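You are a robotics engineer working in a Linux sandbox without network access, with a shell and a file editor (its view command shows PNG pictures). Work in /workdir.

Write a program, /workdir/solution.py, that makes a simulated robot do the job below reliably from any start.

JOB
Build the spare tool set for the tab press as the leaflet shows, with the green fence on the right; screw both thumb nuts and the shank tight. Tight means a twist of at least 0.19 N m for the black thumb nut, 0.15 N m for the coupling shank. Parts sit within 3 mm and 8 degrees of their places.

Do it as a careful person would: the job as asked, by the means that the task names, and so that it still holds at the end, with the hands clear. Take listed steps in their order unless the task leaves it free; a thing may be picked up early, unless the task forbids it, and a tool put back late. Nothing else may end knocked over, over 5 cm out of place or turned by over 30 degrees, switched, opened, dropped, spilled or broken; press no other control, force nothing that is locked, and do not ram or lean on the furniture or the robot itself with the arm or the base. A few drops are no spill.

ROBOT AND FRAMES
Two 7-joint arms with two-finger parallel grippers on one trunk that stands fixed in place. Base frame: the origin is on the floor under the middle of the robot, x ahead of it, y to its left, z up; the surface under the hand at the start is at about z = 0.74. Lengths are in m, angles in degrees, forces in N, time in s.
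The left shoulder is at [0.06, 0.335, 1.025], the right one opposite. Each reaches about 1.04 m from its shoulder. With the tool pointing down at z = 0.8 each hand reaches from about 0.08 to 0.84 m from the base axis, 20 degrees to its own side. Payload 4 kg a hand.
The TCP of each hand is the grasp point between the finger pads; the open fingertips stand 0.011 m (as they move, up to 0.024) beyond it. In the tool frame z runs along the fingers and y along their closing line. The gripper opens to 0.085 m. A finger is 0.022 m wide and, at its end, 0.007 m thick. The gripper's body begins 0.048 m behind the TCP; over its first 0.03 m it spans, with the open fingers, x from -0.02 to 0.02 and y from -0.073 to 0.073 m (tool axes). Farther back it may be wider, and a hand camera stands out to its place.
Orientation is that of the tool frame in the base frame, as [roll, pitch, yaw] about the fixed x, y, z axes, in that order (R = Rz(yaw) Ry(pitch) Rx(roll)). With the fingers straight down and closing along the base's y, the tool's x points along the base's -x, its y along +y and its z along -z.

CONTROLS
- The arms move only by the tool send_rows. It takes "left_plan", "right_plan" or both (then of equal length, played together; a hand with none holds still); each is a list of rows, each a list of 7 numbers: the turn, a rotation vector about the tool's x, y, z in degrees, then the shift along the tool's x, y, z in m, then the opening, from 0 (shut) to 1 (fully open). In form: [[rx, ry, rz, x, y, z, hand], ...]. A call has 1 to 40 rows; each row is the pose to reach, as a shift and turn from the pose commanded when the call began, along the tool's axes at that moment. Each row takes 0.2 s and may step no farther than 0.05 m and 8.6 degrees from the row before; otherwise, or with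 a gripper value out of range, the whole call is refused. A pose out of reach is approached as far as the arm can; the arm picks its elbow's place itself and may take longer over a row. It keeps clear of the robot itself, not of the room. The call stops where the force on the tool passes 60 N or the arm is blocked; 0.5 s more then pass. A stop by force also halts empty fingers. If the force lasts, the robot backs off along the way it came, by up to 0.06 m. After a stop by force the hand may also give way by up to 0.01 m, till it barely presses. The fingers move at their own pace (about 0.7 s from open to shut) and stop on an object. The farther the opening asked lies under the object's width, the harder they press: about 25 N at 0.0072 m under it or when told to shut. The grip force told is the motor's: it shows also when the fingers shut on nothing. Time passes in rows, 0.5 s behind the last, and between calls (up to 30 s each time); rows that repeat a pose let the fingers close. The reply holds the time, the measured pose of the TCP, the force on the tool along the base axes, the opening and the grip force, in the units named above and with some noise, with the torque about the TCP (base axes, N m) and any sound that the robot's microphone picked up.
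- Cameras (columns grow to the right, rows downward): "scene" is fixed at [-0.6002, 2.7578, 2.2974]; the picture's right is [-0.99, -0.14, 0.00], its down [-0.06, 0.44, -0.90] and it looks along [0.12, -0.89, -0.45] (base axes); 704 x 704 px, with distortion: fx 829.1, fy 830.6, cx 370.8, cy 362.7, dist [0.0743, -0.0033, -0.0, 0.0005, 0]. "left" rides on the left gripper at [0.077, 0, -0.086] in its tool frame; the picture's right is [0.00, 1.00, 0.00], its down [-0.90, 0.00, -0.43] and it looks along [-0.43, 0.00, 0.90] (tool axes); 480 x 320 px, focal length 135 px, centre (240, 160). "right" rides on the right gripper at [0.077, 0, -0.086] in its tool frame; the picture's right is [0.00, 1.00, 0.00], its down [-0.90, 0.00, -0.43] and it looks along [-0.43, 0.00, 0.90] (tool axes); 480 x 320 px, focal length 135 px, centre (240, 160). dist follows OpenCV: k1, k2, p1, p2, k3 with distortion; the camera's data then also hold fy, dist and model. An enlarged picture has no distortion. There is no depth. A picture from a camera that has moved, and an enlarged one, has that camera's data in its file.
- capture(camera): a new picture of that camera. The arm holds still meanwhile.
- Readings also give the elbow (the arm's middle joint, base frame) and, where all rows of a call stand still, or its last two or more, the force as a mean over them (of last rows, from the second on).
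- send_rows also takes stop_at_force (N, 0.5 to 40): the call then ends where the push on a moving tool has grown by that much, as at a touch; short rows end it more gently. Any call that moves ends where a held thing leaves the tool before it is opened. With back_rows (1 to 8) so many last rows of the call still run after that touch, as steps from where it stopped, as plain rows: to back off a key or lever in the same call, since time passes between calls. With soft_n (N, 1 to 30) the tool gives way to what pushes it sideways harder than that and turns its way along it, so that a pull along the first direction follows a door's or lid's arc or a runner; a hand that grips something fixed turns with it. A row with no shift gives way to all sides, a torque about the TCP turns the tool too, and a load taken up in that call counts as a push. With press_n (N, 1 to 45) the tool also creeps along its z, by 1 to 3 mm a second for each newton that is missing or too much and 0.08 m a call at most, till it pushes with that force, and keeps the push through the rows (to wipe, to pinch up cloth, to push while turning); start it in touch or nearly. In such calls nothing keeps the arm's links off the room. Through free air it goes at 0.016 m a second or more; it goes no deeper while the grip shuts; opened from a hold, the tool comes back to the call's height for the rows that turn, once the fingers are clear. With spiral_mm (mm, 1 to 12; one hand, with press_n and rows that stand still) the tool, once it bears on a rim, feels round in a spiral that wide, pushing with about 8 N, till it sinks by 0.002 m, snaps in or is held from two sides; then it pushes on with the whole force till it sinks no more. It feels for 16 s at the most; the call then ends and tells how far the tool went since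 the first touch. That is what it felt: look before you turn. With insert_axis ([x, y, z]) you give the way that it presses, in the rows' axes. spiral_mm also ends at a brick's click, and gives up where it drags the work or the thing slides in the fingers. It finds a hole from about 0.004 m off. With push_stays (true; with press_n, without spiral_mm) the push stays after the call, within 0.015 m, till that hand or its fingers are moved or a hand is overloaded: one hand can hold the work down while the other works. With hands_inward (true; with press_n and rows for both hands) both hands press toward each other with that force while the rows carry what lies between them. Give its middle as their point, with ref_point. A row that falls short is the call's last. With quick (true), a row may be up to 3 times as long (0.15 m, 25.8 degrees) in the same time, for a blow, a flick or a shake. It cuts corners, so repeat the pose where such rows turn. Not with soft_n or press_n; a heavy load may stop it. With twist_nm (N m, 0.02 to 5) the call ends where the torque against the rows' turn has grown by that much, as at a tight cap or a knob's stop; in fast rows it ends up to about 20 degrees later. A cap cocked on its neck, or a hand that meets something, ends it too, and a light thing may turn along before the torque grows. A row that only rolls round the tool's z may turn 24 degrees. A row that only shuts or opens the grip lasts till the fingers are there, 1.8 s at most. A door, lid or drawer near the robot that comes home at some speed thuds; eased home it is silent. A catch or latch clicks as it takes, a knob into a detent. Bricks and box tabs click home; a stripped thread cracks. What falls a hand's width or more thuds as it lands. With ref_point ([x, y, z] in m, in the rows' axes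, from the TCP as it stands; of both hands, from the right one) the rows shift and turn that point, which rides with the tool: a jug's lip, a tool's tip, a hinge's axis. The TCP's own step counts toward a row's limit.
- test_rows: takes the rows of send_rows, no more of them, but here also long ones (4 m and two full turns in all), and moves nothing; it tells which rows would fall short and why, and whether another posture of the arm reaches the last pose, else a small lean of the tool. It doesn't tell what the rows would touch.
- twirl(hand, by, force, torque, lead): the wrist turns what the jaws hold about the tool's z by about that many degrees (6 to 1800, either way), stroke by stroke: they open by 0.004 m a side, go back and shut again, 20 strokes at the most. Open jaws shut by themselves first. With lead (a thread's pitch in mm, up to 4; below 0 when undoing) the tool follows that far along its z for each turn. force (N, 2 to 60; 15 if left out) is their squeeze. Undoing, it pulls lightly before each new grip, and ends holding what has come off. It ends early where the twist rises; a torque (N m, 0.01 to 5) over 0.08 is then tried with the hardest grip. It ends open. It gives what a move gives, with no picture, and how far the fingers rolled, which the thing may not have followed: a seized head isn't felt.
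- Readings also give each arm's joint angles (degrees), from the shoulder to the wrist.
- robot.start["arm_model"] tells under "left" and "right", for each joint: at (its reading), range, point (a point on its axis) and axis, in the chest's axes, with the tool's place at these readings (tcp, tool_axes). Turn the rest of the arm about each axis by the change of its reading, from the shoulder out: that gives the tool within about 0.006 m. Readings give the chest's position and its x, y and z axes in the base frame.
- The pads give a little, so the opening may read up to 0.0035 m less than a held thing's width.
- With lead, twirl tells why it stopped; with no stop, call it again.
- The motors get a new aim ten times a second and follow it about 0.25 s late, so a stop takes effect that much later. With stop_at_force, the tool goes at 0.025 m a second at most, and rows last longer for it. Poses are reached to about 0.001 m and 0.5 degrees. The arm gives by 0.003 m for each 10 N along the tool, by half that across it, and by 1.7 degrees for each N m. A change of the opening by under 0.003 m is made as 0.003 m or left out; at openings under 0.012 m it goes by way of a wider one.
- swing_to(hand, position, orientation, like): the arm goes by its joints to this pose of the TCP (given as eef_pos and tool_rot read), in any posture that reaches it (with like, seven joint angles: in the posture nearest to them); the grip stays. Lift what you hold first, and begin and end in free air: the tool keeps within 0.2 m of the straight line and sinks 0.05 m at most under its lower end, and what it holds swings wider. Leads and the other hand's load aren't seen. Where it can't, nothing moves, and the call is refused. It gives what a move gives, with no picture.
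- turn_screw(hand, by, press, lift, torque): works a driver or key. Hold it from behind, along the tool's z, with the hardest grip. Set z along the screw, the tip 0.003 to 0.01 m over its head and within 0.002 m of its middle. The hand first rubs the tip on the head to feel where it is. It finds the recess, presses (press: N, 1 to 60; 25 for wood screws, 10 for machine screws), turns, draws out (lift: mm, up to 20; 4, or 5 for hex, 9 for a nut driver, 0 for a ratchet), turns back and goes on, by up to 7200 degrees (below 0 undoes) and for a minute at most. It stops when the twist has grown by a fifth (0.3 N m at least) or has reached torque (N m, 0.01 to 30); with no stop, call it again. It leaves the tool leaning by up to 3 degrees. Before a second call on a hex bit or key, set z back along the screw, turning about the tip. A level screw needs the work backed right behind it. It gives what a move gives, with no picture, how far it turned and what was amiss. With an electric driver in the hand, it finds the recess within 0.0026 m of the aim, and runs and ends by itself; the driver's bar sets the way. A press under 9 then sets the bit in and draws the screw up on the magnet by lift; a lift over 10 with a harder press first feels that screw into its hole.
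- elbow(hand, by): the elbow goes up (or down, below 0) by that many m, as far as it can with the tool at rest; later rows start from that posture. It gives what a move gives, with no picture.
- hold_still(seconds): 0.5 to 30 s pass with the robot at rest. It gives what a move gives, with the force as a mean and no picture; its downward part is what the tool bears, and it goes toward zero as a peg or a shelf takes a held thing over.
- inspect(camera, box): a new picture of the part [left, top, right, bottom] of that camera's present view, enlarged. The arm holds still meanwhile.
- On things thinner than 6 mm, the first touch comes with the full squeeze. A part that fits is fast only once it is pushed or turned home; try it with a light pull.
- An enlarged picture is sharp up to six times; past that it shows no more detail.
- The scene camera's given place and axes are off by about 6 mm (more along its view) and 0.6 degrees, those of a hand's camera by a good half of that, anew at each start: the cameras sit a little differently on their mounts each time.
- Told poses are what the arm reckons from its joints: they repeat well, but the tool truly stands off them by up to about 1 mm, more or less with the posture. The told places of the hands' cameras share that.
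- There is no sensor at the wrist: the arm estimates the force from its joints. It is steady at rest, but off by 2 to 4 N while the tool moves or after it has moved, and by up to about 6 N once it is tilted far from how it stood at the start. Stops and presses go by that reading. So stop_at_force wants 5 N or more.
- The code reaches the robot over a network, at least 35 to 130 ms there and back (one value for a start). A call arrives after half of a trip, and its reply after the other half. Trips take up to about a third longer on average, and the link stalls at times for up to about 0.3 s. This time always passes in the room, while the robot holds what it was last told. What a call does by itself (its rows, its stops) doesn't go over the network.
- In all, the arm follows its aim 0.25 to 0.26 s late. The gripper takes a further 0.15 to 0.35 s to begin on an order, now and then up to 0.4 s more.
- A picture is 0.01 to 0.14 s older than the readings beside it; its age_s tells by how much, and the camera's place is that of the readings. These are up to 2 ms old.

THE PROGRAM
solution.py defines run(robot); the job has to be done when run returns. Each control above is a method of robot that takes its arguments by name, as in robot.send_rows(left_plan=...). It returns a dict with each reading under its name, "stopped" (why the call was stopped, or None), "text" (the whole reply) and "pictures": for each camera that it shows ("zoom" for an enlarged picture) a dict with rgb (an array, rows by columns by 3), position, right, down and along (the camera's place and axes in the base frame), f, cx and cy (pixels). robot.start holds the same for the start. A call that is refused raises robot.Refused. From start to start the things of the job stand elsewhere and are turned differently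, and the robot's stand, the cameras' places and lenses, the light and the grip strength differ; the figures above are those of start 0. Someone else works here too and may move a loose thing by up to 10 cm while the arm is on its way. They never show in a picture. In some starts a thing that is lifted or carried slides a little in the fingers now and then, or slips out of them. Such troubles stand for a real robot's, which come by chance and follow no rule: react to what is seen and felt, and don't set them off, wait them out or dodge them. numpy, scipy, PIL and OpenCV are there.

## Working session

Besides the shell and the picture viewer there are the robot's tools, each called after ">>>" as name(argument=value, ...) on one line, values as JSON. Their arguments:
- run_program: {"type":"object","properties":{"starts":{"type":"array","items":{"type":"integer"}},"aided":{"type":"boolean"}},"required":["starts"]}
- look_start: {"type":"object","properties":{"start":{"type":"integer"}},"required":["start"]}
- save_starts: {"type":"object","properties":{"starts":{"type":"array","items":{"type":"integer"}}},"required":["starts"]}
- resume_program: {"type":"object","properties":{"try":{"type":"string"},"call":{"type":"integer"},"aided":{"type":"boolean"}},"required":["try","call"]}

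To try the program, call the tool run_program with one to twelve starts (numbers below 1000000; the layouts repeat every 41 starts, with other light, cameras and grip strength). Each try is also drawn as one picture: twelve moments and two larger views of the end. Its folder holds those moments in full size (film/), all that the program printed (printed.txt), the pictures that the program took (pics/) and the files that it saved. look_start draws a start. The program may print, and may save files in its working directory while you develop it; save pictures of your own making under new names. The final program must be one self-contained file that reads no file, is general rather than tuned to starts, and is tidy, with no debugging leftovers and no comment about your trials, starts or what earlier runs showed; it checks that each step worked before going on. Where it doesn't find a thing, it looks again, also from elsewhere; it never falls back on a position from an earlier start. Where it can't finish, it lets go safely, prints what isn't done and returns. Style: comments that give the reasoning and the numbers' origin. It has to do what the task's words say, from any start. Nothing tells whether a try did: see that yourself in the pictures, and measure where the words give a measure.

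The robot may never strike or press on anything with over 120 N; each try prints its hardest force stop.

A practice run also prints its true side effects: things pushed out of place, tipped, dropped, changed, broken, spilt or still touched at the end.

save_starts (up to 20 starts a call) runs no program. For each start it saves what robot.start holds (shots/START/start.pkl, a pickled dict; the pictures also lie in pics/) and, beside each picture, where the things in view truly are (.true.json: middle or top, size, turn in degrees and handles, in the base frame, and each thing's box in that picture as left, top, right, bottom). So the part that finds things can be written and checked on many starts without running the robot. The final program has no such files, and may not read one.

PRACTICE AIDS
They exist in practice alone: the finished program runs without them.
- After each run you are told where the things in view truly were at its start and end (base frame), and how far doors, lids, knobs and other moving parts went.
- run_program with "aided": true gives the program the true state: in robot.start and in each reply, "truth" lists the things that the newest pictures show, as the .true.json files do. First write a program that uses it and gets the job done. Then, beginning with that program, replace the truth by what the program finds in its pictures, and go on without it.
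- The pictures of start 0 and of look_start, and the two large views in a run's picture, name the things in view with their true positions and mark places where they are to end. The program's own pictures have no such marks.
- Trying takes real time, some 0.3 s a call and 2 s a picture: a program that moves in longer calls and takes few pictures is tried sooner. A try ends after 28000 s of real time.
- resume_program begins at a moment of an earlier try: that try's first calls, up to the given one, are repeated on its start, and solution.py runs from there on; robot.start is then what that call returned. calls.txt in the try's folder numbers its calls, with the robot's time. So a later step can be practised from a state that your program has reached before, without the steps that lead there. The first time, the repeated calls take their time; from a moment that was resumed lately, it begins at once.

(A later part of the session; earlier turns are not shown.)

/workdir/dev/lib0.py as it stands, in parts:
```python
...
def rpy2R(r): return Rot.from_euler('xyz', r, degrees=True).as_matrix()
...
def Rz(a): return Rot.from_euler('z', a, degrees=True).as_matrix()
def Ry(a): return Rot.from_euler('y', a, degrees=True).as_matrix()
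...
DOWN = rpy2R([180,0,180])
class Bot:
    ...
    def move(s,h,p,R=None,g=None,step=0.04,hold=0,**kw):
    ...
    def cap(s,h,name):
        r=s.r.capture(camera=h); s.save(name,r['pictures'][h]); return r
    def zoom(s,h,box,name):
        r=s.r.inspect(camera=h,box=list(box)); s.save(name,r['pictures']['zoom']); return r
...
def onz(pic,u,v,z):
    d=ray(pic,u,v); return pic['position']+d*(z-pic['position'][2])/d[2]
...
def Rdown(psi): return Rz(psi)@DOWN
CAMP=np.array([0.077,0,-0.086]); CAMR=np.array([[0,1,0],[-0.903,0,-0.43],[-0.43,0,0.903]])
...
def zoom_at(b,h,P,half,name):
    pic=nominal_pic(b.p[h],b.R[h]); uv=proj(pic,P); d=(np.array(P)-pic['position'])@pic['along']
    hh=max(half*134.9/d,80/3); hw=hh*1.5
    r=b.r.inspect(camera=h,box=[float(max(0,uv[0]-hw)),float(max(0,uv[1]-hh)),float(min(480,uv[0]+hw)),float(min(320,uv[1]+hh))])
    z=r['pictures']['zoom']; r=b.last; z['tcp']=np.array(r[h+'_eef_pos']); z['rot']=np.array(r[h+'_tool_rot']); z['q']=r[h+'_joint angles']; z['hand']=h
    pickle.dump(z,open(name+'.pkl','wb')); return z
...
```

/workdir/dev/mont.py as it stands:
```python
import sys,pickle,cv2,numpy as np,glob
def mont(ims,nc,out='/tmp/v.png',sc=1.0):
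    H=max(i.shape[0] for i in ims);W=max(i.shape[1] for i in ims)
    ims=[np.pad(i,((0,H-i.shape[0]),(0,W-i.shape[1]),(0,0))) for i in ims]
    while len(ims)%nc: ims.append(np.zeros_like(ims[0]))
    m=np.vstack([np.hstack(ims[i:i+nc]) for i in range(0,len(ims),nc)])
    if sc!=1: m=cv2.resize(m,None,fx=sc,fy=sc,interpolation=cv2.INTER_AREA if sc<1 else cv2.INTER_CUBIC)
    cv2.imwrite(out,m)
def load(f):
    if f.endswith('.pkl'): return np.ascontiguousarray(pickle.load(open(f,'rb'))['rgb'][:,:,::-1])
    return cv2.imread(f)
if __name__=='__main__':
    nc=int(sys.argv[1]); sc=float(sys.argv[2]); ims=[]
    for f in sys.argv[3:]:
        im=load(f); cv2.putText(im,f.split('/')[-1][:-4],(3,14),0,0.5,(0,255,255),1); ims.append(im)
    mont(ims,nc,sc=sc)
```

View /tmp/v.png

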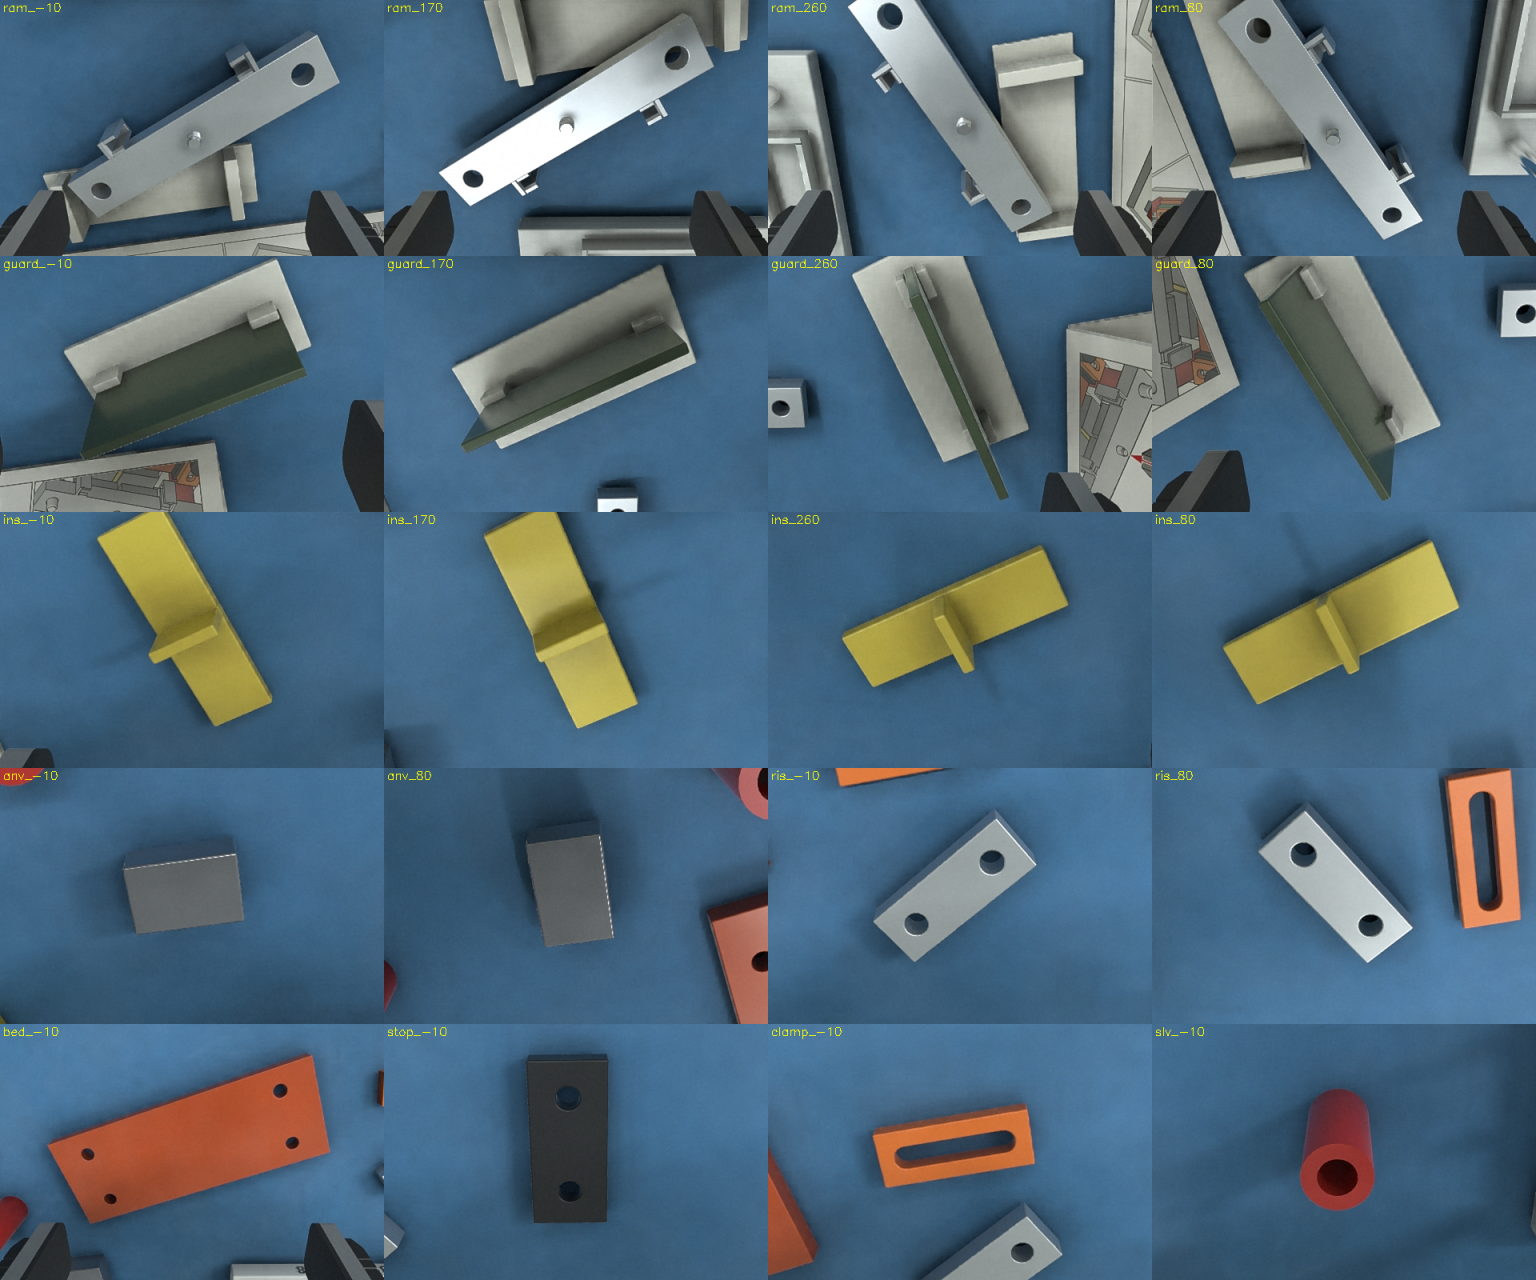

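```bash
cd /workdir/dev; python3 -c "
from lib0 import *
ims=[]
for s in range(8):
    p=pickle.load(open(f'../shots/{s}/start.pkl','rb'))
    for h in ('left','right'):
        R=np.array(p['arm_model'][h]['tool_axes']).T; c=p['pictures'][h]
        print(s,h,np.round(R.T@(c['position']-p[h+'_eef_pos']),4),np.round(R.T@c['along'],4),np.round(R.T@c['right'],4))
        g=c['rgb'].max(2)<70
        col=g[190:230,150:330]
        print('     tip rows',[int(np.argmax(g[170:,a:b].any(1)))+170 for a,b in((150,215),(265,330))], 'gap at row 225',np.where(np.diff(g[225,150:330].astype(int))!=0)[0][[0,-1]]+150)
"
cd ..; python3 - <<'E'
import sys; sys.path.insert(0,'dev')
from lib0 import *
p=pickle.load(open('runs/003_start0/leaf_a.pkl','rb'))
def f(x,y): return 479-x/2,319-y/2
print(onz(p,*f(690,388),0.752),onz(p,*f(706,445),0.754),onz(p,*f(787,435),0.754))
E
cat dev/lib0.py > solution.py; cat >> solution.py <<'E'
def view(b,h,P,az,el,dist,half,name):
    # tool leans so that the camera looks at P from azimuth az, el degrees off the vertical
    R=Rz(az)@Ry(-(el-20))@DOWN
    d=Rz(az)@Ry(-el)@np.array([0,0,-1.]); cam=np.array(P)-d*dist
    b.move(h,cam-R@CAMP,R,hold=2); zoom_at(b,h,P,half,name)
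def run(robot):
    b=Bot(robot); h='right'
    b.move('left',[0.3,0.5,1.08])
    sh=[0.745,-0.145,0.752]; nut=[0.696,-0.209,0.747]; ram=[0.709,0.088,0.758]
    for az in (0,-45,-90,-135,-180):
        view(b,h,sh,az,20,0.15,0.035,f'shank_{az}')
        view(b,h,nut,az,20,0.13,0.02,f'nut_{az}')
    b.move(h,[0.6,-0.2,0.95],Rdown(-90)); b.move(h,[0.6,-0.2,0.95],Rdown(0))
    for az in (-50,-10,30):
        view(b,h,sh,az,65,0.2,0.035,f'shankside_{az}')
    view(b,h,nut,0,65,0.2,0.02,f'nutside')
    b.move(h,[0.5,-0.2,1.0],Rdown(0))
    for g in (1.0,0.7,0.4,0.2,0.0):
        b.move(h,[0.3,-0.2,0.86],Rdown(0),g=g,hold=4)
        r=b.cap(h,f'grip_{g}'); b.zoom(h,[150,140,330,260],f'gripz_{g}')
    b.move(h,[0.3,-0.5,1.05],g=1)
    h='left'
    b.move(h,[0.5,0.1,1.0],Rdown(0))
    for az in (-20,23):
        view(b,h,ram,az,65,0.25,0.06,f'ramside_{az}')
    b.move(h,[0.6,0.1,1.0],Rdown(60))
    view(b,h,ram,113,65,0.25,0.04,f'ramside_113')
    b.move(h,[0.6,0.1,1.0],Rdown(60))
    view(b,h,[0.566,0.064,0.78],-10,70,0.3,0.07,f'baseside_-10')
    b.move(h,[0.5,0.1,1.0],Rdown(60))
    view(b,h,[0.566,0.064,0.78],80,70,0.3,0.06,f'baseside_80')
E
```

```text
0 left [ 0.0772 -0.0004 -0.0868] [-4.302e-01  4.000e-04  9.028e-01] [-0.002   1.     -0.0013]
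     tip rows [179, 170] gap at row 225 [179 295]
0 right [ 0.0765  0.0003 -0.0868] [-4.301e-01  4.000e-04  9.028e-01] [-0.002   1.     -0.0013]
     tip rows [170, 170] gap at row 225 [181 294]
1 left [ 0.0766 -0.0007 -0.0866] [-4.300e-01 -8.000e-04  9.029e-01] [5.0e-04 1.0e+00 1.1e-03]
     tip rows [182, 170] gap at row 225 [179 296]
1 right [ 0.0767  0.0004 -0.0866] [-4.297e-01 -6.000e-04  9.030e-01] [7.e-04 1.e+00 1.e-03]
     tip rows [170, 170] gap at row 225 [182 297]
2 left [ 0.0768 -0.0007 -0.0868] [-4.310e-01 -6.000e-04  9.023e-01] [3.e-04 1.e+00 8.e-04]
     tip rows [186, 170] gap at row 225 [187 291]
2 right [ 0.0767  0.0005 -0.0863] [-4.309e-01 -3.000e-04  9.024e-01] [5.e-04 1.e+00 8.e-04]
     tip rows [171, 184] gap at row 225 [186 297]
3 left [ 0.0765 -0.0006 -0.0866] [-4.303e-01  2.000e-04  9.027e-01] [-2.e-04  1.e+00 -3.e-04]
     tip rows [170, 170] gap at row 225 [181 294]
3 right [ 0.0769  0.0006 -0.0866] [-4.304e-01 -3.000e-04  9.027e-01] [-5.e-04  1.e+00  0.e+00]
     tip rows [170, 174] gap at row 225 [181 293]
4 left [ 0.0775  0.0004 -0.087 ] [-4.300e-01 -6.000e-04  9.028e-01] [1.e-04 1.e+00 7.e-04]
     tip rows [184, 170] gap at row 225 [179 293]
4 right [ 0.0768 -0.0004 -0.0867] [-4.299e-01 -6.000e-04  9.029e-01] [-4.e-04  1.e+00  6.e-04]
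     tip rows [170, 179] gap at row 225 [180 293]
5 left [ 0.0772 -0.0005 -0.0869] [-0.4287 -0.0021  0.9034] [-0.0012  1.      0.0017]
     tip rows [170, 170] gap at row 225 [178 295]
5 right [ 0.0764  0.0002 -0.0863] [-0.4286 -0.0019  0.9035] [-0.0011  1.      0.0015]
     tip rows [170, 170] gap at row 225 [184 293]
6 left [ 0.0765  0.0005 -0.0868] [-4.303e-01  2.000e-04  9.027e-01] [8.e-04 1.e+00 3.e-04]
     tip rows [176, 170] gap at row 225 [177 293]
6 right [ 0.0771 -0.0002 -0.0867] [-4.301e-01  4.000e-04  9.028e-01] [ 8.e-04  1.e+00 -0.e+00]
     tip rows [176, 186] gap at row 225 [185 294]
7 left [ 0.0773 -0.0004 -0.0866] [-4.303e-01 -5.000e-04  9.027e-01] [-0.0013  1.      0.    ]
     tip rows [179, 170] gap at row 225 [185 301]
7 right [ 0.0761  0.0001 -0.0866] [-4.304e-01 -4.000e-04  9.026e-01] [-1.2e-03  1.0e+00 -2.0e-04]
     tip rows [170, 180] gap at row 225 [180 299]
[ 0.74869565 -0.13757563  0.752     ] [ 0.67910664 -0.11017917  0.754     ] [ 0.68891925 -0.20091435  0.754     ]
```

>>> run_program(starts=[0], aided=true)

```text
start 0: the program ran to its end; ended at 88 s after 62 calls; force stops 0; side effects: none; picture: runs/007_start0/film.png
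truly, at the start (base frame, m): tool base middle [0.566, 0.064, 0.782], turned -100.0 degrees; anvil insulator middle [0.528, -0.203, 0.75], turned -164.0 degrees; bakelite bed middle [0.398, -0.024, 0.745], turned -81.0 degrees; steel anvil middle [0.646, -0.169, 0.748], turned 113.0 degrees; riser bar middle [0.43, 0.116, 0.745], turned 31.0 degrees; end stop middle [0.4, 0.207, 0.744], turned -99.0 degrees; slotted clamp middle [0.382, 0.113, 0.743], turned 0.0 degrees; setting sleeve middle [0.559, -0.09, 0.762], turned -134.0 degrees; steel anvil middle [0.481, -0.116, 0.748], turned -92.0 degrees; riser bar middle [0.657, 0.255, 0.745], turned 81.0 degrees; side fence middle [0.546, 0.261, 0.744], turned -150.0 degrees; slotted clamp middle [0.457, 0.297, 0.743], turned -109.0 degrees; setting sleeve middle [0.424, -0.148, 0.762], turned -57.0 degrees; ram plate middle [0.709, 0.088, 0.758], turned -67.0 degrees; smoked guard middle [0.749, 0.26, 0.769], turned -75.0 degrees; black thumb nut middle [0.696, -0.209, 0.747], turned 86.0 degrees
truly, at the end (base frame, m): tool base middle [0.566, 0.064, 0.782], turned -100.0 degrees; anvil insulator middle [0.528, -0.203, 0.75], turned -164.0 degrees; bakelite bed middle [0.398, -0.024, 0.745], turned -81.0 degrees; steel anvil middle [0.646, -0.169, 0.748], turned 113.0 degrees; riser bar middle [0.43, 0.116, 0.745], turned 31.0 degrees; end stop middle [0.4, 0.207, 0.744], turned -99.0 degrees; slotted clamp middle [0.382, 0.113, 0.743], turned 0.0 degrees; setting sleeve middle [0.559, -0.09, 0.762], turned -134.0 degrees; steel anvil middle [0.481, -0.116, 0.748], turned -92.0 degrees; riser bar middle [0.657, 0.255, 0.745], turned 81.0 degrees; side fence middle [0.546, 0.261, 0.744], turned -150.0 degrees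; slotted clamp middle [0.457, 0.297, 0.743], turned -109.0 degrees; setting sleeve middle [0.424, -0.148, 0.762], turned -57.0 degrees; ram plate middle [0.709, 0.088, 0.758], turned -67.0 degrees; smoked guard middle [0.749, 0.26, 0.769], turned -75.0 degrees; black thumb nut middle [0.696, -0.209, 0.747], turned 86.0 degrees
```

```bash
cd /workdir/runs/007_start0; python3 ../../dev/mont.py 4 0.8 shank_0.pkl shank_-90.pkl shankside*.pkl nut_0.pkl nutside.pkl ramside*.pkl baseside*.pkl grip_1.0.pkl grip_0.4.pkl gripz_0.4.pkl gripz_0.0.pkl; cd ../../dev; python3 -c "
from lib0 import *
import glob
M=[]
for f in sorted(glob.glob('../runs/006_start0/*.pkl')):
    z=pickle.load(open(f,'rb')); R=rpy2R(z['rot'])
    M.append(np.r_[R.T@(z['position']-z['tcp'])*1000,R.T@z['along']*57.3,R.T@z['right']*57.3])
M=np.array(M); print(M.mean(0).round(2),M.std(0).round(3)); print(M[::5,:3].round(2))
"
```

```text
[ 7.678e+01  5.000e-02 -8.672e+01 -2.466e+01 -6.000e-02  5.172e+01
 -1.200e-01  5.730e+01  1.000e-02] [0.548 0.512 0.192 0.051 0.071 0.025 0.042 0.002 0.069]
[[ 7.720e+01 -6.900e-01 -8.687e+01]
 [ 7.725e+01 -3.900e-01 -8.667e+01]
 [ 7.613e+01  4.400e-01 -8.653e+01]
 [ 7.613e+01  4.400e-01 -8.663e+01]
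 [ 7.630e+01 -6.000e-02 -8.677e+01]
 [ 7.731e+01  4.600e-01 -8.657e+01]
 [ 7.626e+01 -3.900e-01 -8.647e+01]
 [ 7.736e+01  6.200e-01 -8.694e+01]
 [ 7.732e+01 -7.600e-01 -8.636e+01]
 [ 7.650e+01  6.500e-01 -8.653e+01]
 [ 7.632e+01 -2.500e-01 -8.687e+01]
 [ 7.728e+01  3.000e-01 -8.690e+01]
 [ 7.699e+01 -6.200e-01 -8.667e+01]]
```

View /tmp/v.png

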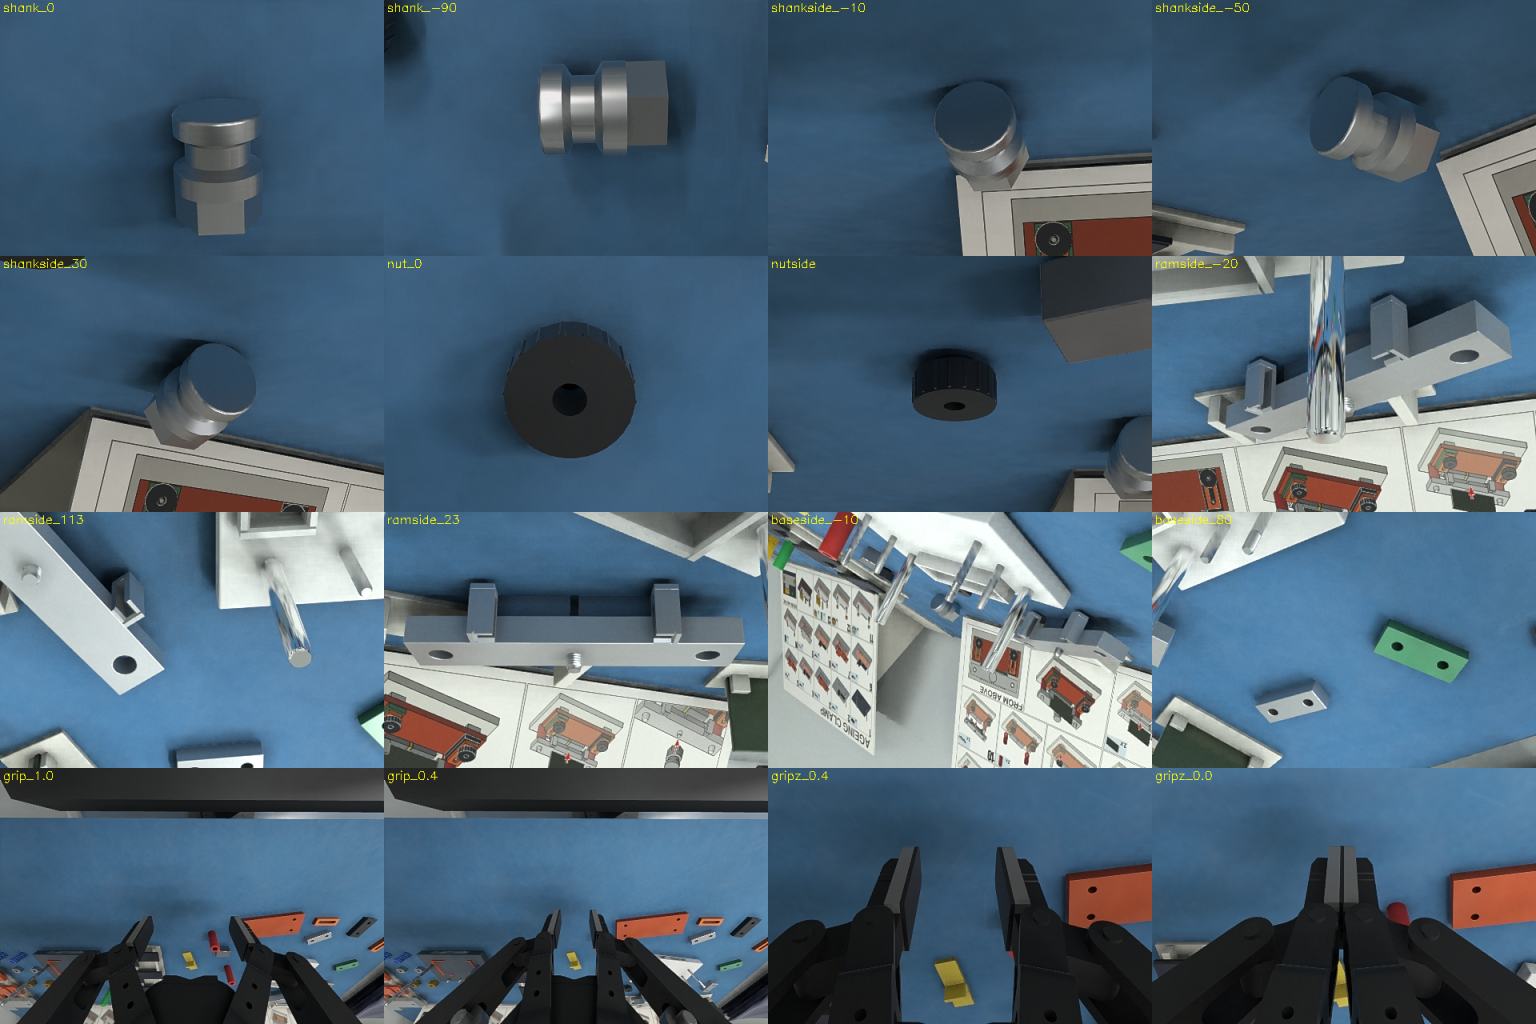

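```bash
cd /workdir/dev; python3 -c "
from lib0 import *
import glob
np.set_printoptions(suppress=True,linewidth=200)
for run in ('006','007'):
  for hand in ('left','right'):
    A=[];B=[];N=[]
    for f in sorted(glob.glob('../runs/%s_start0/*.pkl'%run)):
        z=pickle.load(open(f,'rb'))
        if z.get('hand')!=hand: continue
        R=rpy2R(z['rot'])
        A.append(np.hstack([R,np.eye(3)[:,:2]]));B.append((z['position']-z['tcp'])*1000);N.append((f[19:],z['tcp']))
    if not A: continue
    x=np.linalg.lstsq(np.vstack(A),np.hstack(B),rcond=None)[0]; r=(np.hstack(B)-np.vstack(A)@x).reshape(-1,3)
    print(run,hand,x.round(2),r.std(0).round(3))
    if run=='006':
        for n,rr in list(zip(N,r))[4::5]: print(n,rr.round(2))
"
```

```text
006 left [ 76.78   0.05 -86.72  -0.47  -0.52] [0.176 0.181 0.192]
('base_-10_0.pkl', array([0.5658, 0.0644, 0.8699])) [-0.07  0.07 -0.15]
('base_-10_all.pkl', array([0.5658, 0.0644, 0.8699])) [-0.07  0.07 -0.15]
('base_170_4.pkl', array([0.5663, 0.0638, 0.8704])) [-0.23  0.25 -0.28]
('base_260_3.pkl', array([0.5658, 0.0635, 0.8699])) [0.28 0.07 0.05]
('base_80_2.pkl', array([0.5658, 0.0642, 0.8703])) [-0.03  0.08 -0.15]
('bed_170.pkl', array([ 0.3977, -0.0238,  0.8504])) [ 0.1  -0.02 -0.08]
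('clamp_260.pkl', array([0.3819, 0.1125, 0.8499])) [ 0.05  0.19 -0.05]
('fence_80.pkl', array([0.5457, 0.2611, 0.8505])) [ 0.34 -0.42 -0.02]
('ins_-10.pkl', array([ 0.5273, -0.1724,  0.8496])) [-0.17 -0.23 -0.05]
('ram_170.pkl', array([0.7096, 0.0878, 0.8494])) [-0.2  -0.12  0.22]
('ris_260.pkl', array([0.4301, 0.1158, 0.85  ])) [-0.05  0.09 -0.15]
('slv_80.pkl', array([ 0.5583, -0.09  ,  0.8494])) [-0.08  0.15  0.32]
007 left [ 76.49   0.1  -86.74  -0.34  -0.69] [0.109 0.122 0.111]
007 right [ 76.76   0.03 -86.56   0.64   0.11] [0.226 0.172 0.119]
```

```bash
cd /workdir
cat > dev/geo.py <<'E'
import numpy as np, cv2, pickle, glob
from scipy.spatial.transform import Rotation as Rot
MM=1e-3
class Shape:
    def __init__(s,gap=2.0):
        s.gap=gap; s.E=[]; s.solids=[]; s.rounds=[]
    def line(s,a,b,n1,n2):
        a,b=np.array(a,float),np.array(b,float); L=np.linalg.norm(b-a)
        n=max(1,int(L/s.gap+0.37)); t=(np.arange(n)+0.5)/n
        s.E.append(np.hstack([a+np.outer(t,b-a),np.tile(np.r_[(b-a)/L,n1,n2],(n,1))]))
    def prism(s,xy,z0,z1,bottom=True):
        xy=np.array(xy,float); d=np.roll(xy,-1,0)-xy
        N=np.c_[d[:,1],-d[:,0],0*d[:,0]]; N/=np.linalg.norm(N,axis=1)[:,None]
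        for i in range(len(xy)):
            a,b=xy[i],xy[i]+d[i]
            s.line([*a,z1],[*b,z1],N[i],[0,0,1])
            if bottom: s.line([*a,z0],[*b,z0],N[i],[0,0,-1])
            s.line([*a,z0],[*a,z1],N[i],N[i-1])
        s.solids.append(np.vstack([np.c_[N,(N[:,:2]*xy).sum(1)],[0,0,1,z1],[0,0,-1,-z0]])); return s
    def box(s,x0,x1,y0,y1,z0,z1,**k):
        x0,x1=sorted((x0,x1))
        return s.prism([(x0,y0),(x1,y0),(x1,y1),(x0,y1)],z0,z1,**k)
    def rim(s,x,y,r,z,up,hole=False,a0=0,a1=360):
        n=max(int((a1-a0)/18),int(np.radians(a1-a0)*r/s.gap+0.37)); a=np.radians(a0+(a1-a0)*(np.arange(n)+0.5)/n); c,sn,o=np.cos(a),np.sin(a),0*a
        f=np.c_[o,o,o+up]
        s.E.append(np.c_[x+r*c,y+r*sn,z+o,-sn,c,o,f,f if hole else np.c_[c,sn,o]])
    def cyl(s,x,y,r,z0,z1,top=True,bottom=True):
        if top: s.rim(x,y,r,z1,1)
        if bottom: s.rim(x,y,r,z0,-1)
        s.rounds.append((x,y,r,z0,z1)); a=np.radians(np.arange(0,360,22.5))
        s.solids.append(np.vstack([np.c_[np.cos(a),np.sin(a),0*a,x*np.cos(a)+y*np.sin(a)+r*0.98],[0,0,1,z1],[0,0,-1,-z0]])); return s
    def hole(s,x,y,r,z0,z1):
        s.rim(x,y,r,z1,1,True); s.rim(x,y,r,z0,-1,True); return s
    def edges(s,eye):
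        E=list(s.E)
        for x,y,r,z0,z1 in s.rounds:
            v=eye[:2]-[x,y]; D=np.hypot(*v); n=max(2,int((z1-z0)/s.gap+0.37))
            for sg in(1,-1):
                a=np.arctan2(v[1],v[0])+sg*np.arccos(min(1,r/D)); z=z0+(z1-z0)*(np.arange(n)+0.5)/n
                w=np.r_[v/D,0]
                E.append(np.c_[0*z+x+r*np.cos(a),0*z+y+r*np.sin(a),z,np.tile(np.r_[0,0,1,w,-w],(n,1))])
        return np.vstack(E)
    def visible(s,E,eye):
        V=eye-E[:,:3]; V/=np.linalg.norm(V,axis=1)[:,None]
        ok=np.maximum((V*E[:,6:9]).sum(1),(V*E[:,9:12]).sum(1))>0.05
        return ok&~s.hides(E[:,:3],eye)
    def hides(s,P,eye,grow=-0.15):
        out=np.zeros(len(P),bool); V=eye-P
        for S in s.solids:
            a=P@S[:,:3].T-S[:,3]-grow; b=V@S[:,:3].T; b=np.where(abs(b)<1e-9,1e-9,b); t=-a/b
            out|=np.where(b<0,t,0).max(1).clip(0)<np.where(b>0,t,1).min(1).clip(None,1)
        return out
def prep(rgb):
    L=np.log(cv2.GaussianBlur(rgb.astype(np.float32),(0,0),0.8)+25)
    m=L.mean(2,keepdims=True); return (L-m)*1.5+m
def find_edges(img,uv,nrm,R):
    t=np.arange(-R-1,R+1.01,0.5); tan=nrm[:,::-1]*[1,-1]; prof=0
    for k in(-1.5,0,1.5):
        g=uv[:,None]+nrm[:,None]*t[None,:,None]+tan[:,None]*k
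        prof=prof+cv2.remap(img,g[...,0].astype(np.float32),g[...,1].astype(np.float32),cv2.INTER_LINEAR,borderMode=cv2.BORDER_REPLICATE)/3
    G=np.linalg.norm(prof[:,2:]-prof[:,:-2],axis=2); t=t[1:-1]
    pk=(G[:,1:-1]>=G[:,:-2])&(G[:,1:-1]>G[:,2:])
    sc=np.where(pk,np.sqrt(G[:,1:-1])*np.exp(-0.5*(t[1:-1]/(0.8*R))**2),0); j=sc.argmax(1)+1; i=np.arange(len(j))
    a,b,c=G[i,j-1],G[i,j],G[i,j+1]
    return t[j]+0.25*(a-c)/np.minimum(a-2*b+c,-1e-9)*(sc.max(1)>0), b*(sc.max(1)>0)
E
cat > dev/ba.py <<'E'
from geo import *
import sys
from mont import mont
def Rz(a): return Rot.from_euler('z',a,degrees=True).as_matrix()
def m_base(p):
    s=Shape(2.5); s.box(-p['L'],p['L'],-p['W'],p['W'],0,p['H'])
    if p.get('simple'): return s
    H=p['H']
    for sg in(1,-1):
        s.cyl(sg*p['px'],p['py'],p['pr'],H,p['ph']-1.5,top=False); s.rim(sg*p['px'],p['py'],p['pr2'],p['ph'],1,True)
        s.cyl(sg*p['dx'],p['dy'],p['dr'],H,p['dh']-1.5,top=False); s.rim(sg*p['dx'],p['dy'],p['dr2'],p['dh'],1,True)
        s.cyl(sg*p['sx'],p['sy'],p['sr'],H,p['sh']-1.5,top=False); s.rim(sg*p['sx'],p['sy'],p['sr2'],p['sh'],1,True)
        s.box(sg*p['kx'],sg*p['kx2'],p['ky0'],p['ky3'],H,p['kh'])
    s.box(-p['kx'],p['kx'],p['ky0'],p['ky1'],H,p['kh']); s.box(-p['kx'],p['kx'],p['ky2'],p['ky3'],H,p['kh'])
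    return s
def m_bar(p):
    s=Shape(1.5); s.box(-p['W'],p['W'],-p['L'],p['L'],0,p['H'])
    if 'hx' in p:
        for a in(1,-1):
            for b in(1,-1): s.hole(a*p['hx']+p['ox'],b*p['hy']+p['oy'],p['r'],0,p['H'])
    elif 'sl' in p:
        s.rim(0,p['sl']+p['oy'],p['r'],p['H'],1,True,0,180); s.rim(0,-p['sl']+p['oy'],p['r'],p['H'],1,True,180,360)
        for a in(1,-1): s.line([a*p['r'],-p['sl'],p['H']],[a*p['r'],p['sl'],p['H']],[0,0,1],[0,0,1])
    elif 'hy' in p:
        for b in(1,-1): s.hole(p['ox'],b*p['hy']+p['oy'],p['r'],0,p['H'])
    if 'fin' in p: s.box(-p['fin'],p['fin'],-p['fl'],p['fl'],p['H'],p['fh'])
    return s
def m_tube(p): return Shape(1.5).cyl(0,0,p['R'],0,p['H']).hole(0,0,p['r'],0,p['H'])
def m_guard(p): return Shape(2).box(-p['W'],p['W'],-p['L'],p['L'],4,p['H'],bottom=False)
def m_ram(p):
    s=Shape(1.5); s.box(-p['L'],p['L'],-p['W'],p['W'],p['z0'],p['z1'])
    for a in(1,-1):
        s.hole(a*p['hx'],p['oy'],p['r'],p['z0'],p['z1'])
        s.box(a*p['bx0'],a*p['bx1'],p['by0'],p['by1'],p['bz0'],p['bz1']); s.box(a*p['bx0'],a*p['bx1'],p['by2'],-p['W'],p['bz0'],p['bz1'])
        s.box(a*p['bx2'],a*p['bx1'],p['by1'],p['by2'],p['bz0'],p['bz1'])
    s.cyl(0,p['soy'],p['sr'],p['z1'],p['sh']); return s
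OBJ=dict(
 base=(m_base,dict(x=566,y=64,a=-100,L=85,W=60,H=12,px=65,py=35,pr=5,pr2=4,ph=84,dx=63,dy=2,dr=3,dr2=2,dh=48,sx=63,sy=-30,sr=3,sr2=2,sh=60,kx=39,kx2=42,ky0=19.5,ky1=22.5,ky2=47.5,ky3=50.5,kh=22)),
 bed=(m_bar,dict(x=398,y=-24,a=-81,W=78,L=29,H=10,hx=63,hy=16,r=3.8,ox=0,oy=0)),
 ris=(m_bar,dict(x=430,y=116,a=31,W=10,L=26,H=11,hy=16,r=3.8,ox=0,oy=0)),
 stop=(m_bar,dict(x=400,y=207,a=-99,W=12.5,L=28,H=8,hy=16,r=3.8,ox=0,oy=0)),
 fence=(m_bar,dict(x=546,y=261,a=-150,W=12.5,L=28,H=8,hy=16,r=3.8,ox=0,oy=0)),
 clamp=(m_bar,dict(x=382,y=113,a=0,W=9.5,L=25,H=7,sl=16,r=3.8,oy=0)),
 anv=(m_bar,dict(x=481,y=-116,a=-92,W=17.5,L=11.5,H=16)),
 ins=(m_bar,dict(x=528,y=-203,a=-164,W=38,L=11.5,H=3,fin=2,fl=11.5,fh=20)),
 slv=(m_tube,dict(x=559,y=-90,R=10,r=5.7,H=45)),
 guard=(m_guard,dict(x=749,y=260,a=-75,W=43,L=2,H=54)),
 ram=(m_ram,dict(x=714,y=90,a=-67,L=78,W=14,z0=16,z1=28,hx=65,oy=0,r=5.7,bx0=38,bx1=47,bx2=44,by0=-25,by1=-22.5,by2=-16.5,bz0=4,bz1=28,soy=0,sr=3,sh=36)),
)
def cam_of(z,g):
    A=np.array([z['right'],z['down'],z['along']]).T; u,_,vt=np.linalg.svd(A); A=u@vt
    return A@Rot.from_rotvec([g['rx'],g['ry'],g['rz']],degrees=True).as_matrix(), z['position']*1000+A@[g['tx'],g['ty'],g['tz']]
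def project(z,g,p,E=None,mk=None,sh=None):
    A,c=cam_of(z,g); R=Rz(p.get('a',0)); o=np.array([p['x'],p['y'],740+g['z']])
    eye=R.T@(c-o); sh=sh or mk(p); E=sh.edges(eye)
    def pr(P):
        q=(P@R.T+o-c)@A; return q[:,:2]/q[:,2:]*z['f']+[z['cx']+g['c0'],z['cy']+g['c0']]
    return pr(E[:,:3]),pr(E[:,:3]+E[:,3:6]*0.1),E,eye,sh
def solve(views,P,g,free,Rs):
    for R in Rs:
        keys=[(o,k) for o,k in free]; H=np.eye(len(keys))*0.3; b=np.zeros(len(keys)); tot=[]
        shs={o:OBJ[o][0](P[o]) for o in {o for o,_ in views}}
        dsh={(o,k):OBJ[o][0]({**P[o],k:P[o][k]+1e-3}) for o,k in keys if o in shs and k not in 'xya'}
        for o,z in views:
            p=P[o]; uv,u2,E,eye,sh=project(z,g,p,sh=shs[o]); t=u2-uv; t/=np.linalg.norm(t,axis=1)[:,None]+1e-12; n=t[:,::-1]*[1,-1]
            ok=sh.visible(E,eye)&(uv>3).all(1)&(uv<[476,316]).all(1)
            if ok.sum()<5: continue
            Rp=max(2,R*z['f']/150)
            d,st=find_edges(z['img'],uv[ok],n[ok],Rp); w=np.clip(st/0.15,0,1)*np.clip(1-(d/Rp)**2,0,1)**2
            J=np.zeros((ok.sum(),len(keys)))
            for j,(oo,k) in enumerate(keys):
                if oo=='g': u=project(z,{**g,k:g[k]+1e-3},p,sh=sh)[0]
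                elif oo==o: u=project(z,g,{**p,k:p[k]+1e-3},sh=dsh.get((o,k),sh))[0]
                else: continue
                if len(u)==len(uv): J[:,j]=((u-uv)*n)[ok].sum(1)/1e-3
            H+=J.T@(J*w[:,None]); b+=J.T@(w*d); tot+=list(d[w>0.3]); z['dbg']=(uv[ok],n[ok],d,w)
        x=np.linalg.solve(H,b)
        for (o,k),v in zip(keys,x): (g if o=='g' else P[o])[k]+=v
    print('med',np.median(np.abs(tot)).round(2),len(tot))
def draw(z,sc=1):
    im=cv2.resize(z['rgb'][:,:,::-1],None,fx=sc,fy=sc,interpolation=cv2.INTER_CUBIC); uv,n,d,w=z['dbg']
    for u,ww in zip(uv,w): cv2.circle(im,tuple(((u+0.5)*sc*16-8).astype(int)),12,(0,255,0) if ww>0.3 else (0,0,255),-1,cv2.LINE_AA,4)
    return im
def load(pat):
    out=[]
    for f in sorted(glob.glob(pat)):
        z=pickle.load(open(f,'rb')); z['img']=prep(z['rgb']); z['name']=f.split('/')[-1]; out.append((f.split('/')[-1].split('_')[0],z))
    return out
def show(P,g):
    print('g',{k:round(float(v),2) for k,v in g.items()})
    for o in P: print(o,' '.join(f'{k}={v:.2f}' for k,v in P[o].items()))
if __name__=='__main__':
    V=load('../runs/006_start0/*.pkl'); P={o:dict(OBJ[o][1]) for o in OBJ}; g=dict(rx=0,ry=0,rz=0,tx=0,ty=0,tz=0,z=0,c0=-0.5)
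    P['base']['simple']=1
    G=[('g',k) for k in('rx','ry','rz','tx','ty','tz')]
    pose=lambda os:[(o,k) for o in os for k in 'xya' if k in P[o]]
    os=['base','bed','ris','stop','fence','clamp','ins','slv']
    solve([v for v in V if v[0] in os],P,g,G+pose(os),[6,5,4,3,2,2,1,1]); P['base']['simple']=0
    show({o:{k:P[o][k] for k in 'xy'} for o in os},g)
    solve(V,P,g,pose(['ram','guard','anv']),[4,3,2,1])
    pickle.dump((P,g),open('ba0.pk','wb'))
    mont([draw(z) for o,z in V if z['name'] in('base_170_all.pkl','base_80_all.pkl','base_170_4.pkl','base_-10_3.pkl','ram_170.pkl','ram_80.pkl','bed_80.pkl','ris_80.pkl','ins_80.pkl')],3)
E
cd dev; time python3 ba.py
```

```text
med 0.71 8289
g {'rx': 0.75, 'ry': -0.38, 'rz': 0.95, 'tx': 2.81, 'ty': 5.23, 'tz': -2.21, 'z': 0.0, 'c0': -0.5}
base x=565.17 y=63.30
bed x=396.63 y=-23.97
ris x=429.40 y=115.29
stop x=399.26 y=206.10
fence x=545.27 y=260.26
clamp x=381.58 y=112.37
ins x=526.37 y=-203.16
slv x=558.39 y=-90.47
med 0.82 14457
real	0m4.184s
user	0m3.217s
sys	0m0.450s
```

View /tmp/v.png

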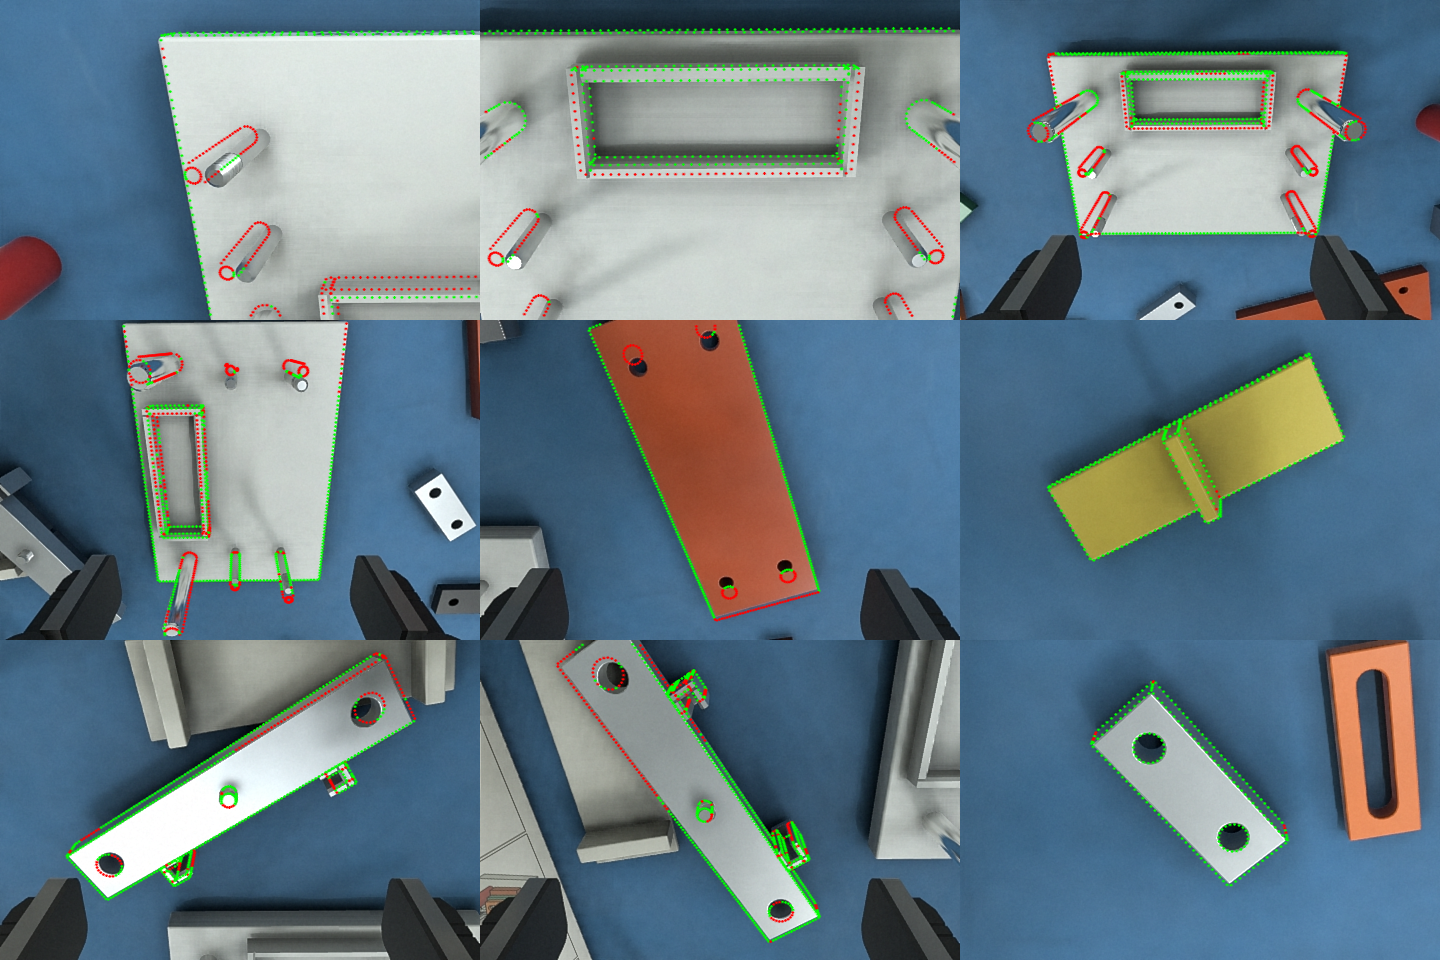

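```bash
cd /workdir/dev; cat > ba2.py <<'E'
from ba import *
V=load('../runs/006_start0/*.pkl'); P,g=pickle.load(open('ba0.pk','rb'))
P['base'].update(dx=60,sx=60,dy=0,sy=-32,sh=56,dh=46,ph=84,px=64,kx=39.5,kx2=43,ky0=18,ky1=21.5,ky2=47,ky3=50.5); P['bed'].update(hx=60); P['ram'].update(hx=64,z1=29,bz1=29)
G=[('g',k) for k in('rx','ry','rz','tx','ty','tz')]
pose=lambda os:[(o,k) for o in os for k in 'xya' if k in P[o]]
dims=lambda os:[(o,k) for o in os for k in P[o] if k not in('x','y','a','simple')]
fix=[('base',k) for k in 'L W pr dr sr pr2 dr2 sr2'.split()]
solve(V,P,g,[d for d in dims(['base','bed']) if d not in fix and d[1] not in 'LWH']+pose(['ram'])+[('ram',k) for k in 'W hx oy z1'.split()],[2,2,1.5,1,1])
solve(V,P,g,G+pose(P)+dims(P)+[('g','z')],[1,1,0.8,0.6,0.5,0.5,0.5,0.5])
show(P,g); pickle.dump((P,g),open('ba1.pk','wb'))
mont([draw(z,1.5) for o,z in V if z['name'] in('base_80_all.pkl','base_170_0.pkl','base_170_4.pkl','base_-10_3.pkl','ram_170.pkl','ram_80.pkl')],2)
E
time python3 ba2.py
```

```text
med 0.77 17771
med 0.27 19322
g {'rx': -0.35, 'ry': -0.89, 'rz': 1.86, 'tx': 4.74, 'ty': 2.82, 'tz': -15.7, 'z': 1.0, 'c0': -0.5}
base x=564.97 y=63.26 a=-101.83 L=89.08 W=62.83 H=15.40 px=67.15 py=37.88 pr=5.17 pr2=4.48 ph=86.54 dx=60.88 dy=2.19 dr=3.09 dr2=2.12 dh=51.46 sx=60.91 sy=-31.41 sr=3.04 sr2=2.12 sh=61.49 kx=40.54 kx2=44.80 ky0=20.93 ky1=24.01 ky2=50.32 ky3=54.84 kh=27.20 simple=0.00
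bed x=396.61 y=-23.94 a=-83.28 W=81.81 L=30.46 H=10.56 hx=60.83 hy=16.78 r=3.71 ox=-0.01 oy=-0.01
ris x=429.39 y=115.26 a=29.00 W=10.39 L=27.20 H=11.34 hy=16.79 r=3.98 ox=0.00 oy=0.04
stop x=399.21 y=206.10 a=-101.38 W=12.95 L=29.21 H=8.25 hy=16.81 r=4.12 ox=-0.02 oy=-0.00
fence x=545.25 y=260.24 a=-152.25 W=12.95 L=29.28 H=8.16 hy=16.79 r=3.97 ox=0.01 oy=-0.04
clamp x=381.61 y=112.36 a=-2.13 W=9.95 L=26.22 H=7.48 sl=16.78 r=3.97 oy=0.00
anv x=480.06 y=-116.82 a=-93.93 W=18.21 L=11.92 H=16.09
ins x=525.73 y=-204.90 a=-166.01 W=39.94 L=12.10 H=4.52 fin=1.94 fl=11.98 fh=20.77
slv x=558.41 y=-90.51 R=10.56 r=5.67 H=46.89
guard x=749.92 y=258.43 a=-77.01 W=44.96 L=1.95 H=55.53
ram x=713.02 y=89.79 a=-69.58 L=81.94 W=14.65 z0=13.72 z1=28.80 hx=67.29 oy=0.00 r=5.89 bx0=40.26 bx1=49.55 bx2=47.04 by0=-25.82 by1=-23.77 by2=-16.72 bz0=3.41 bz1=29.19 soy=0.13 sr=3.34 sh=37.70
real	0m12.379s
user	0m19.610s
sys	0m0.168s
```

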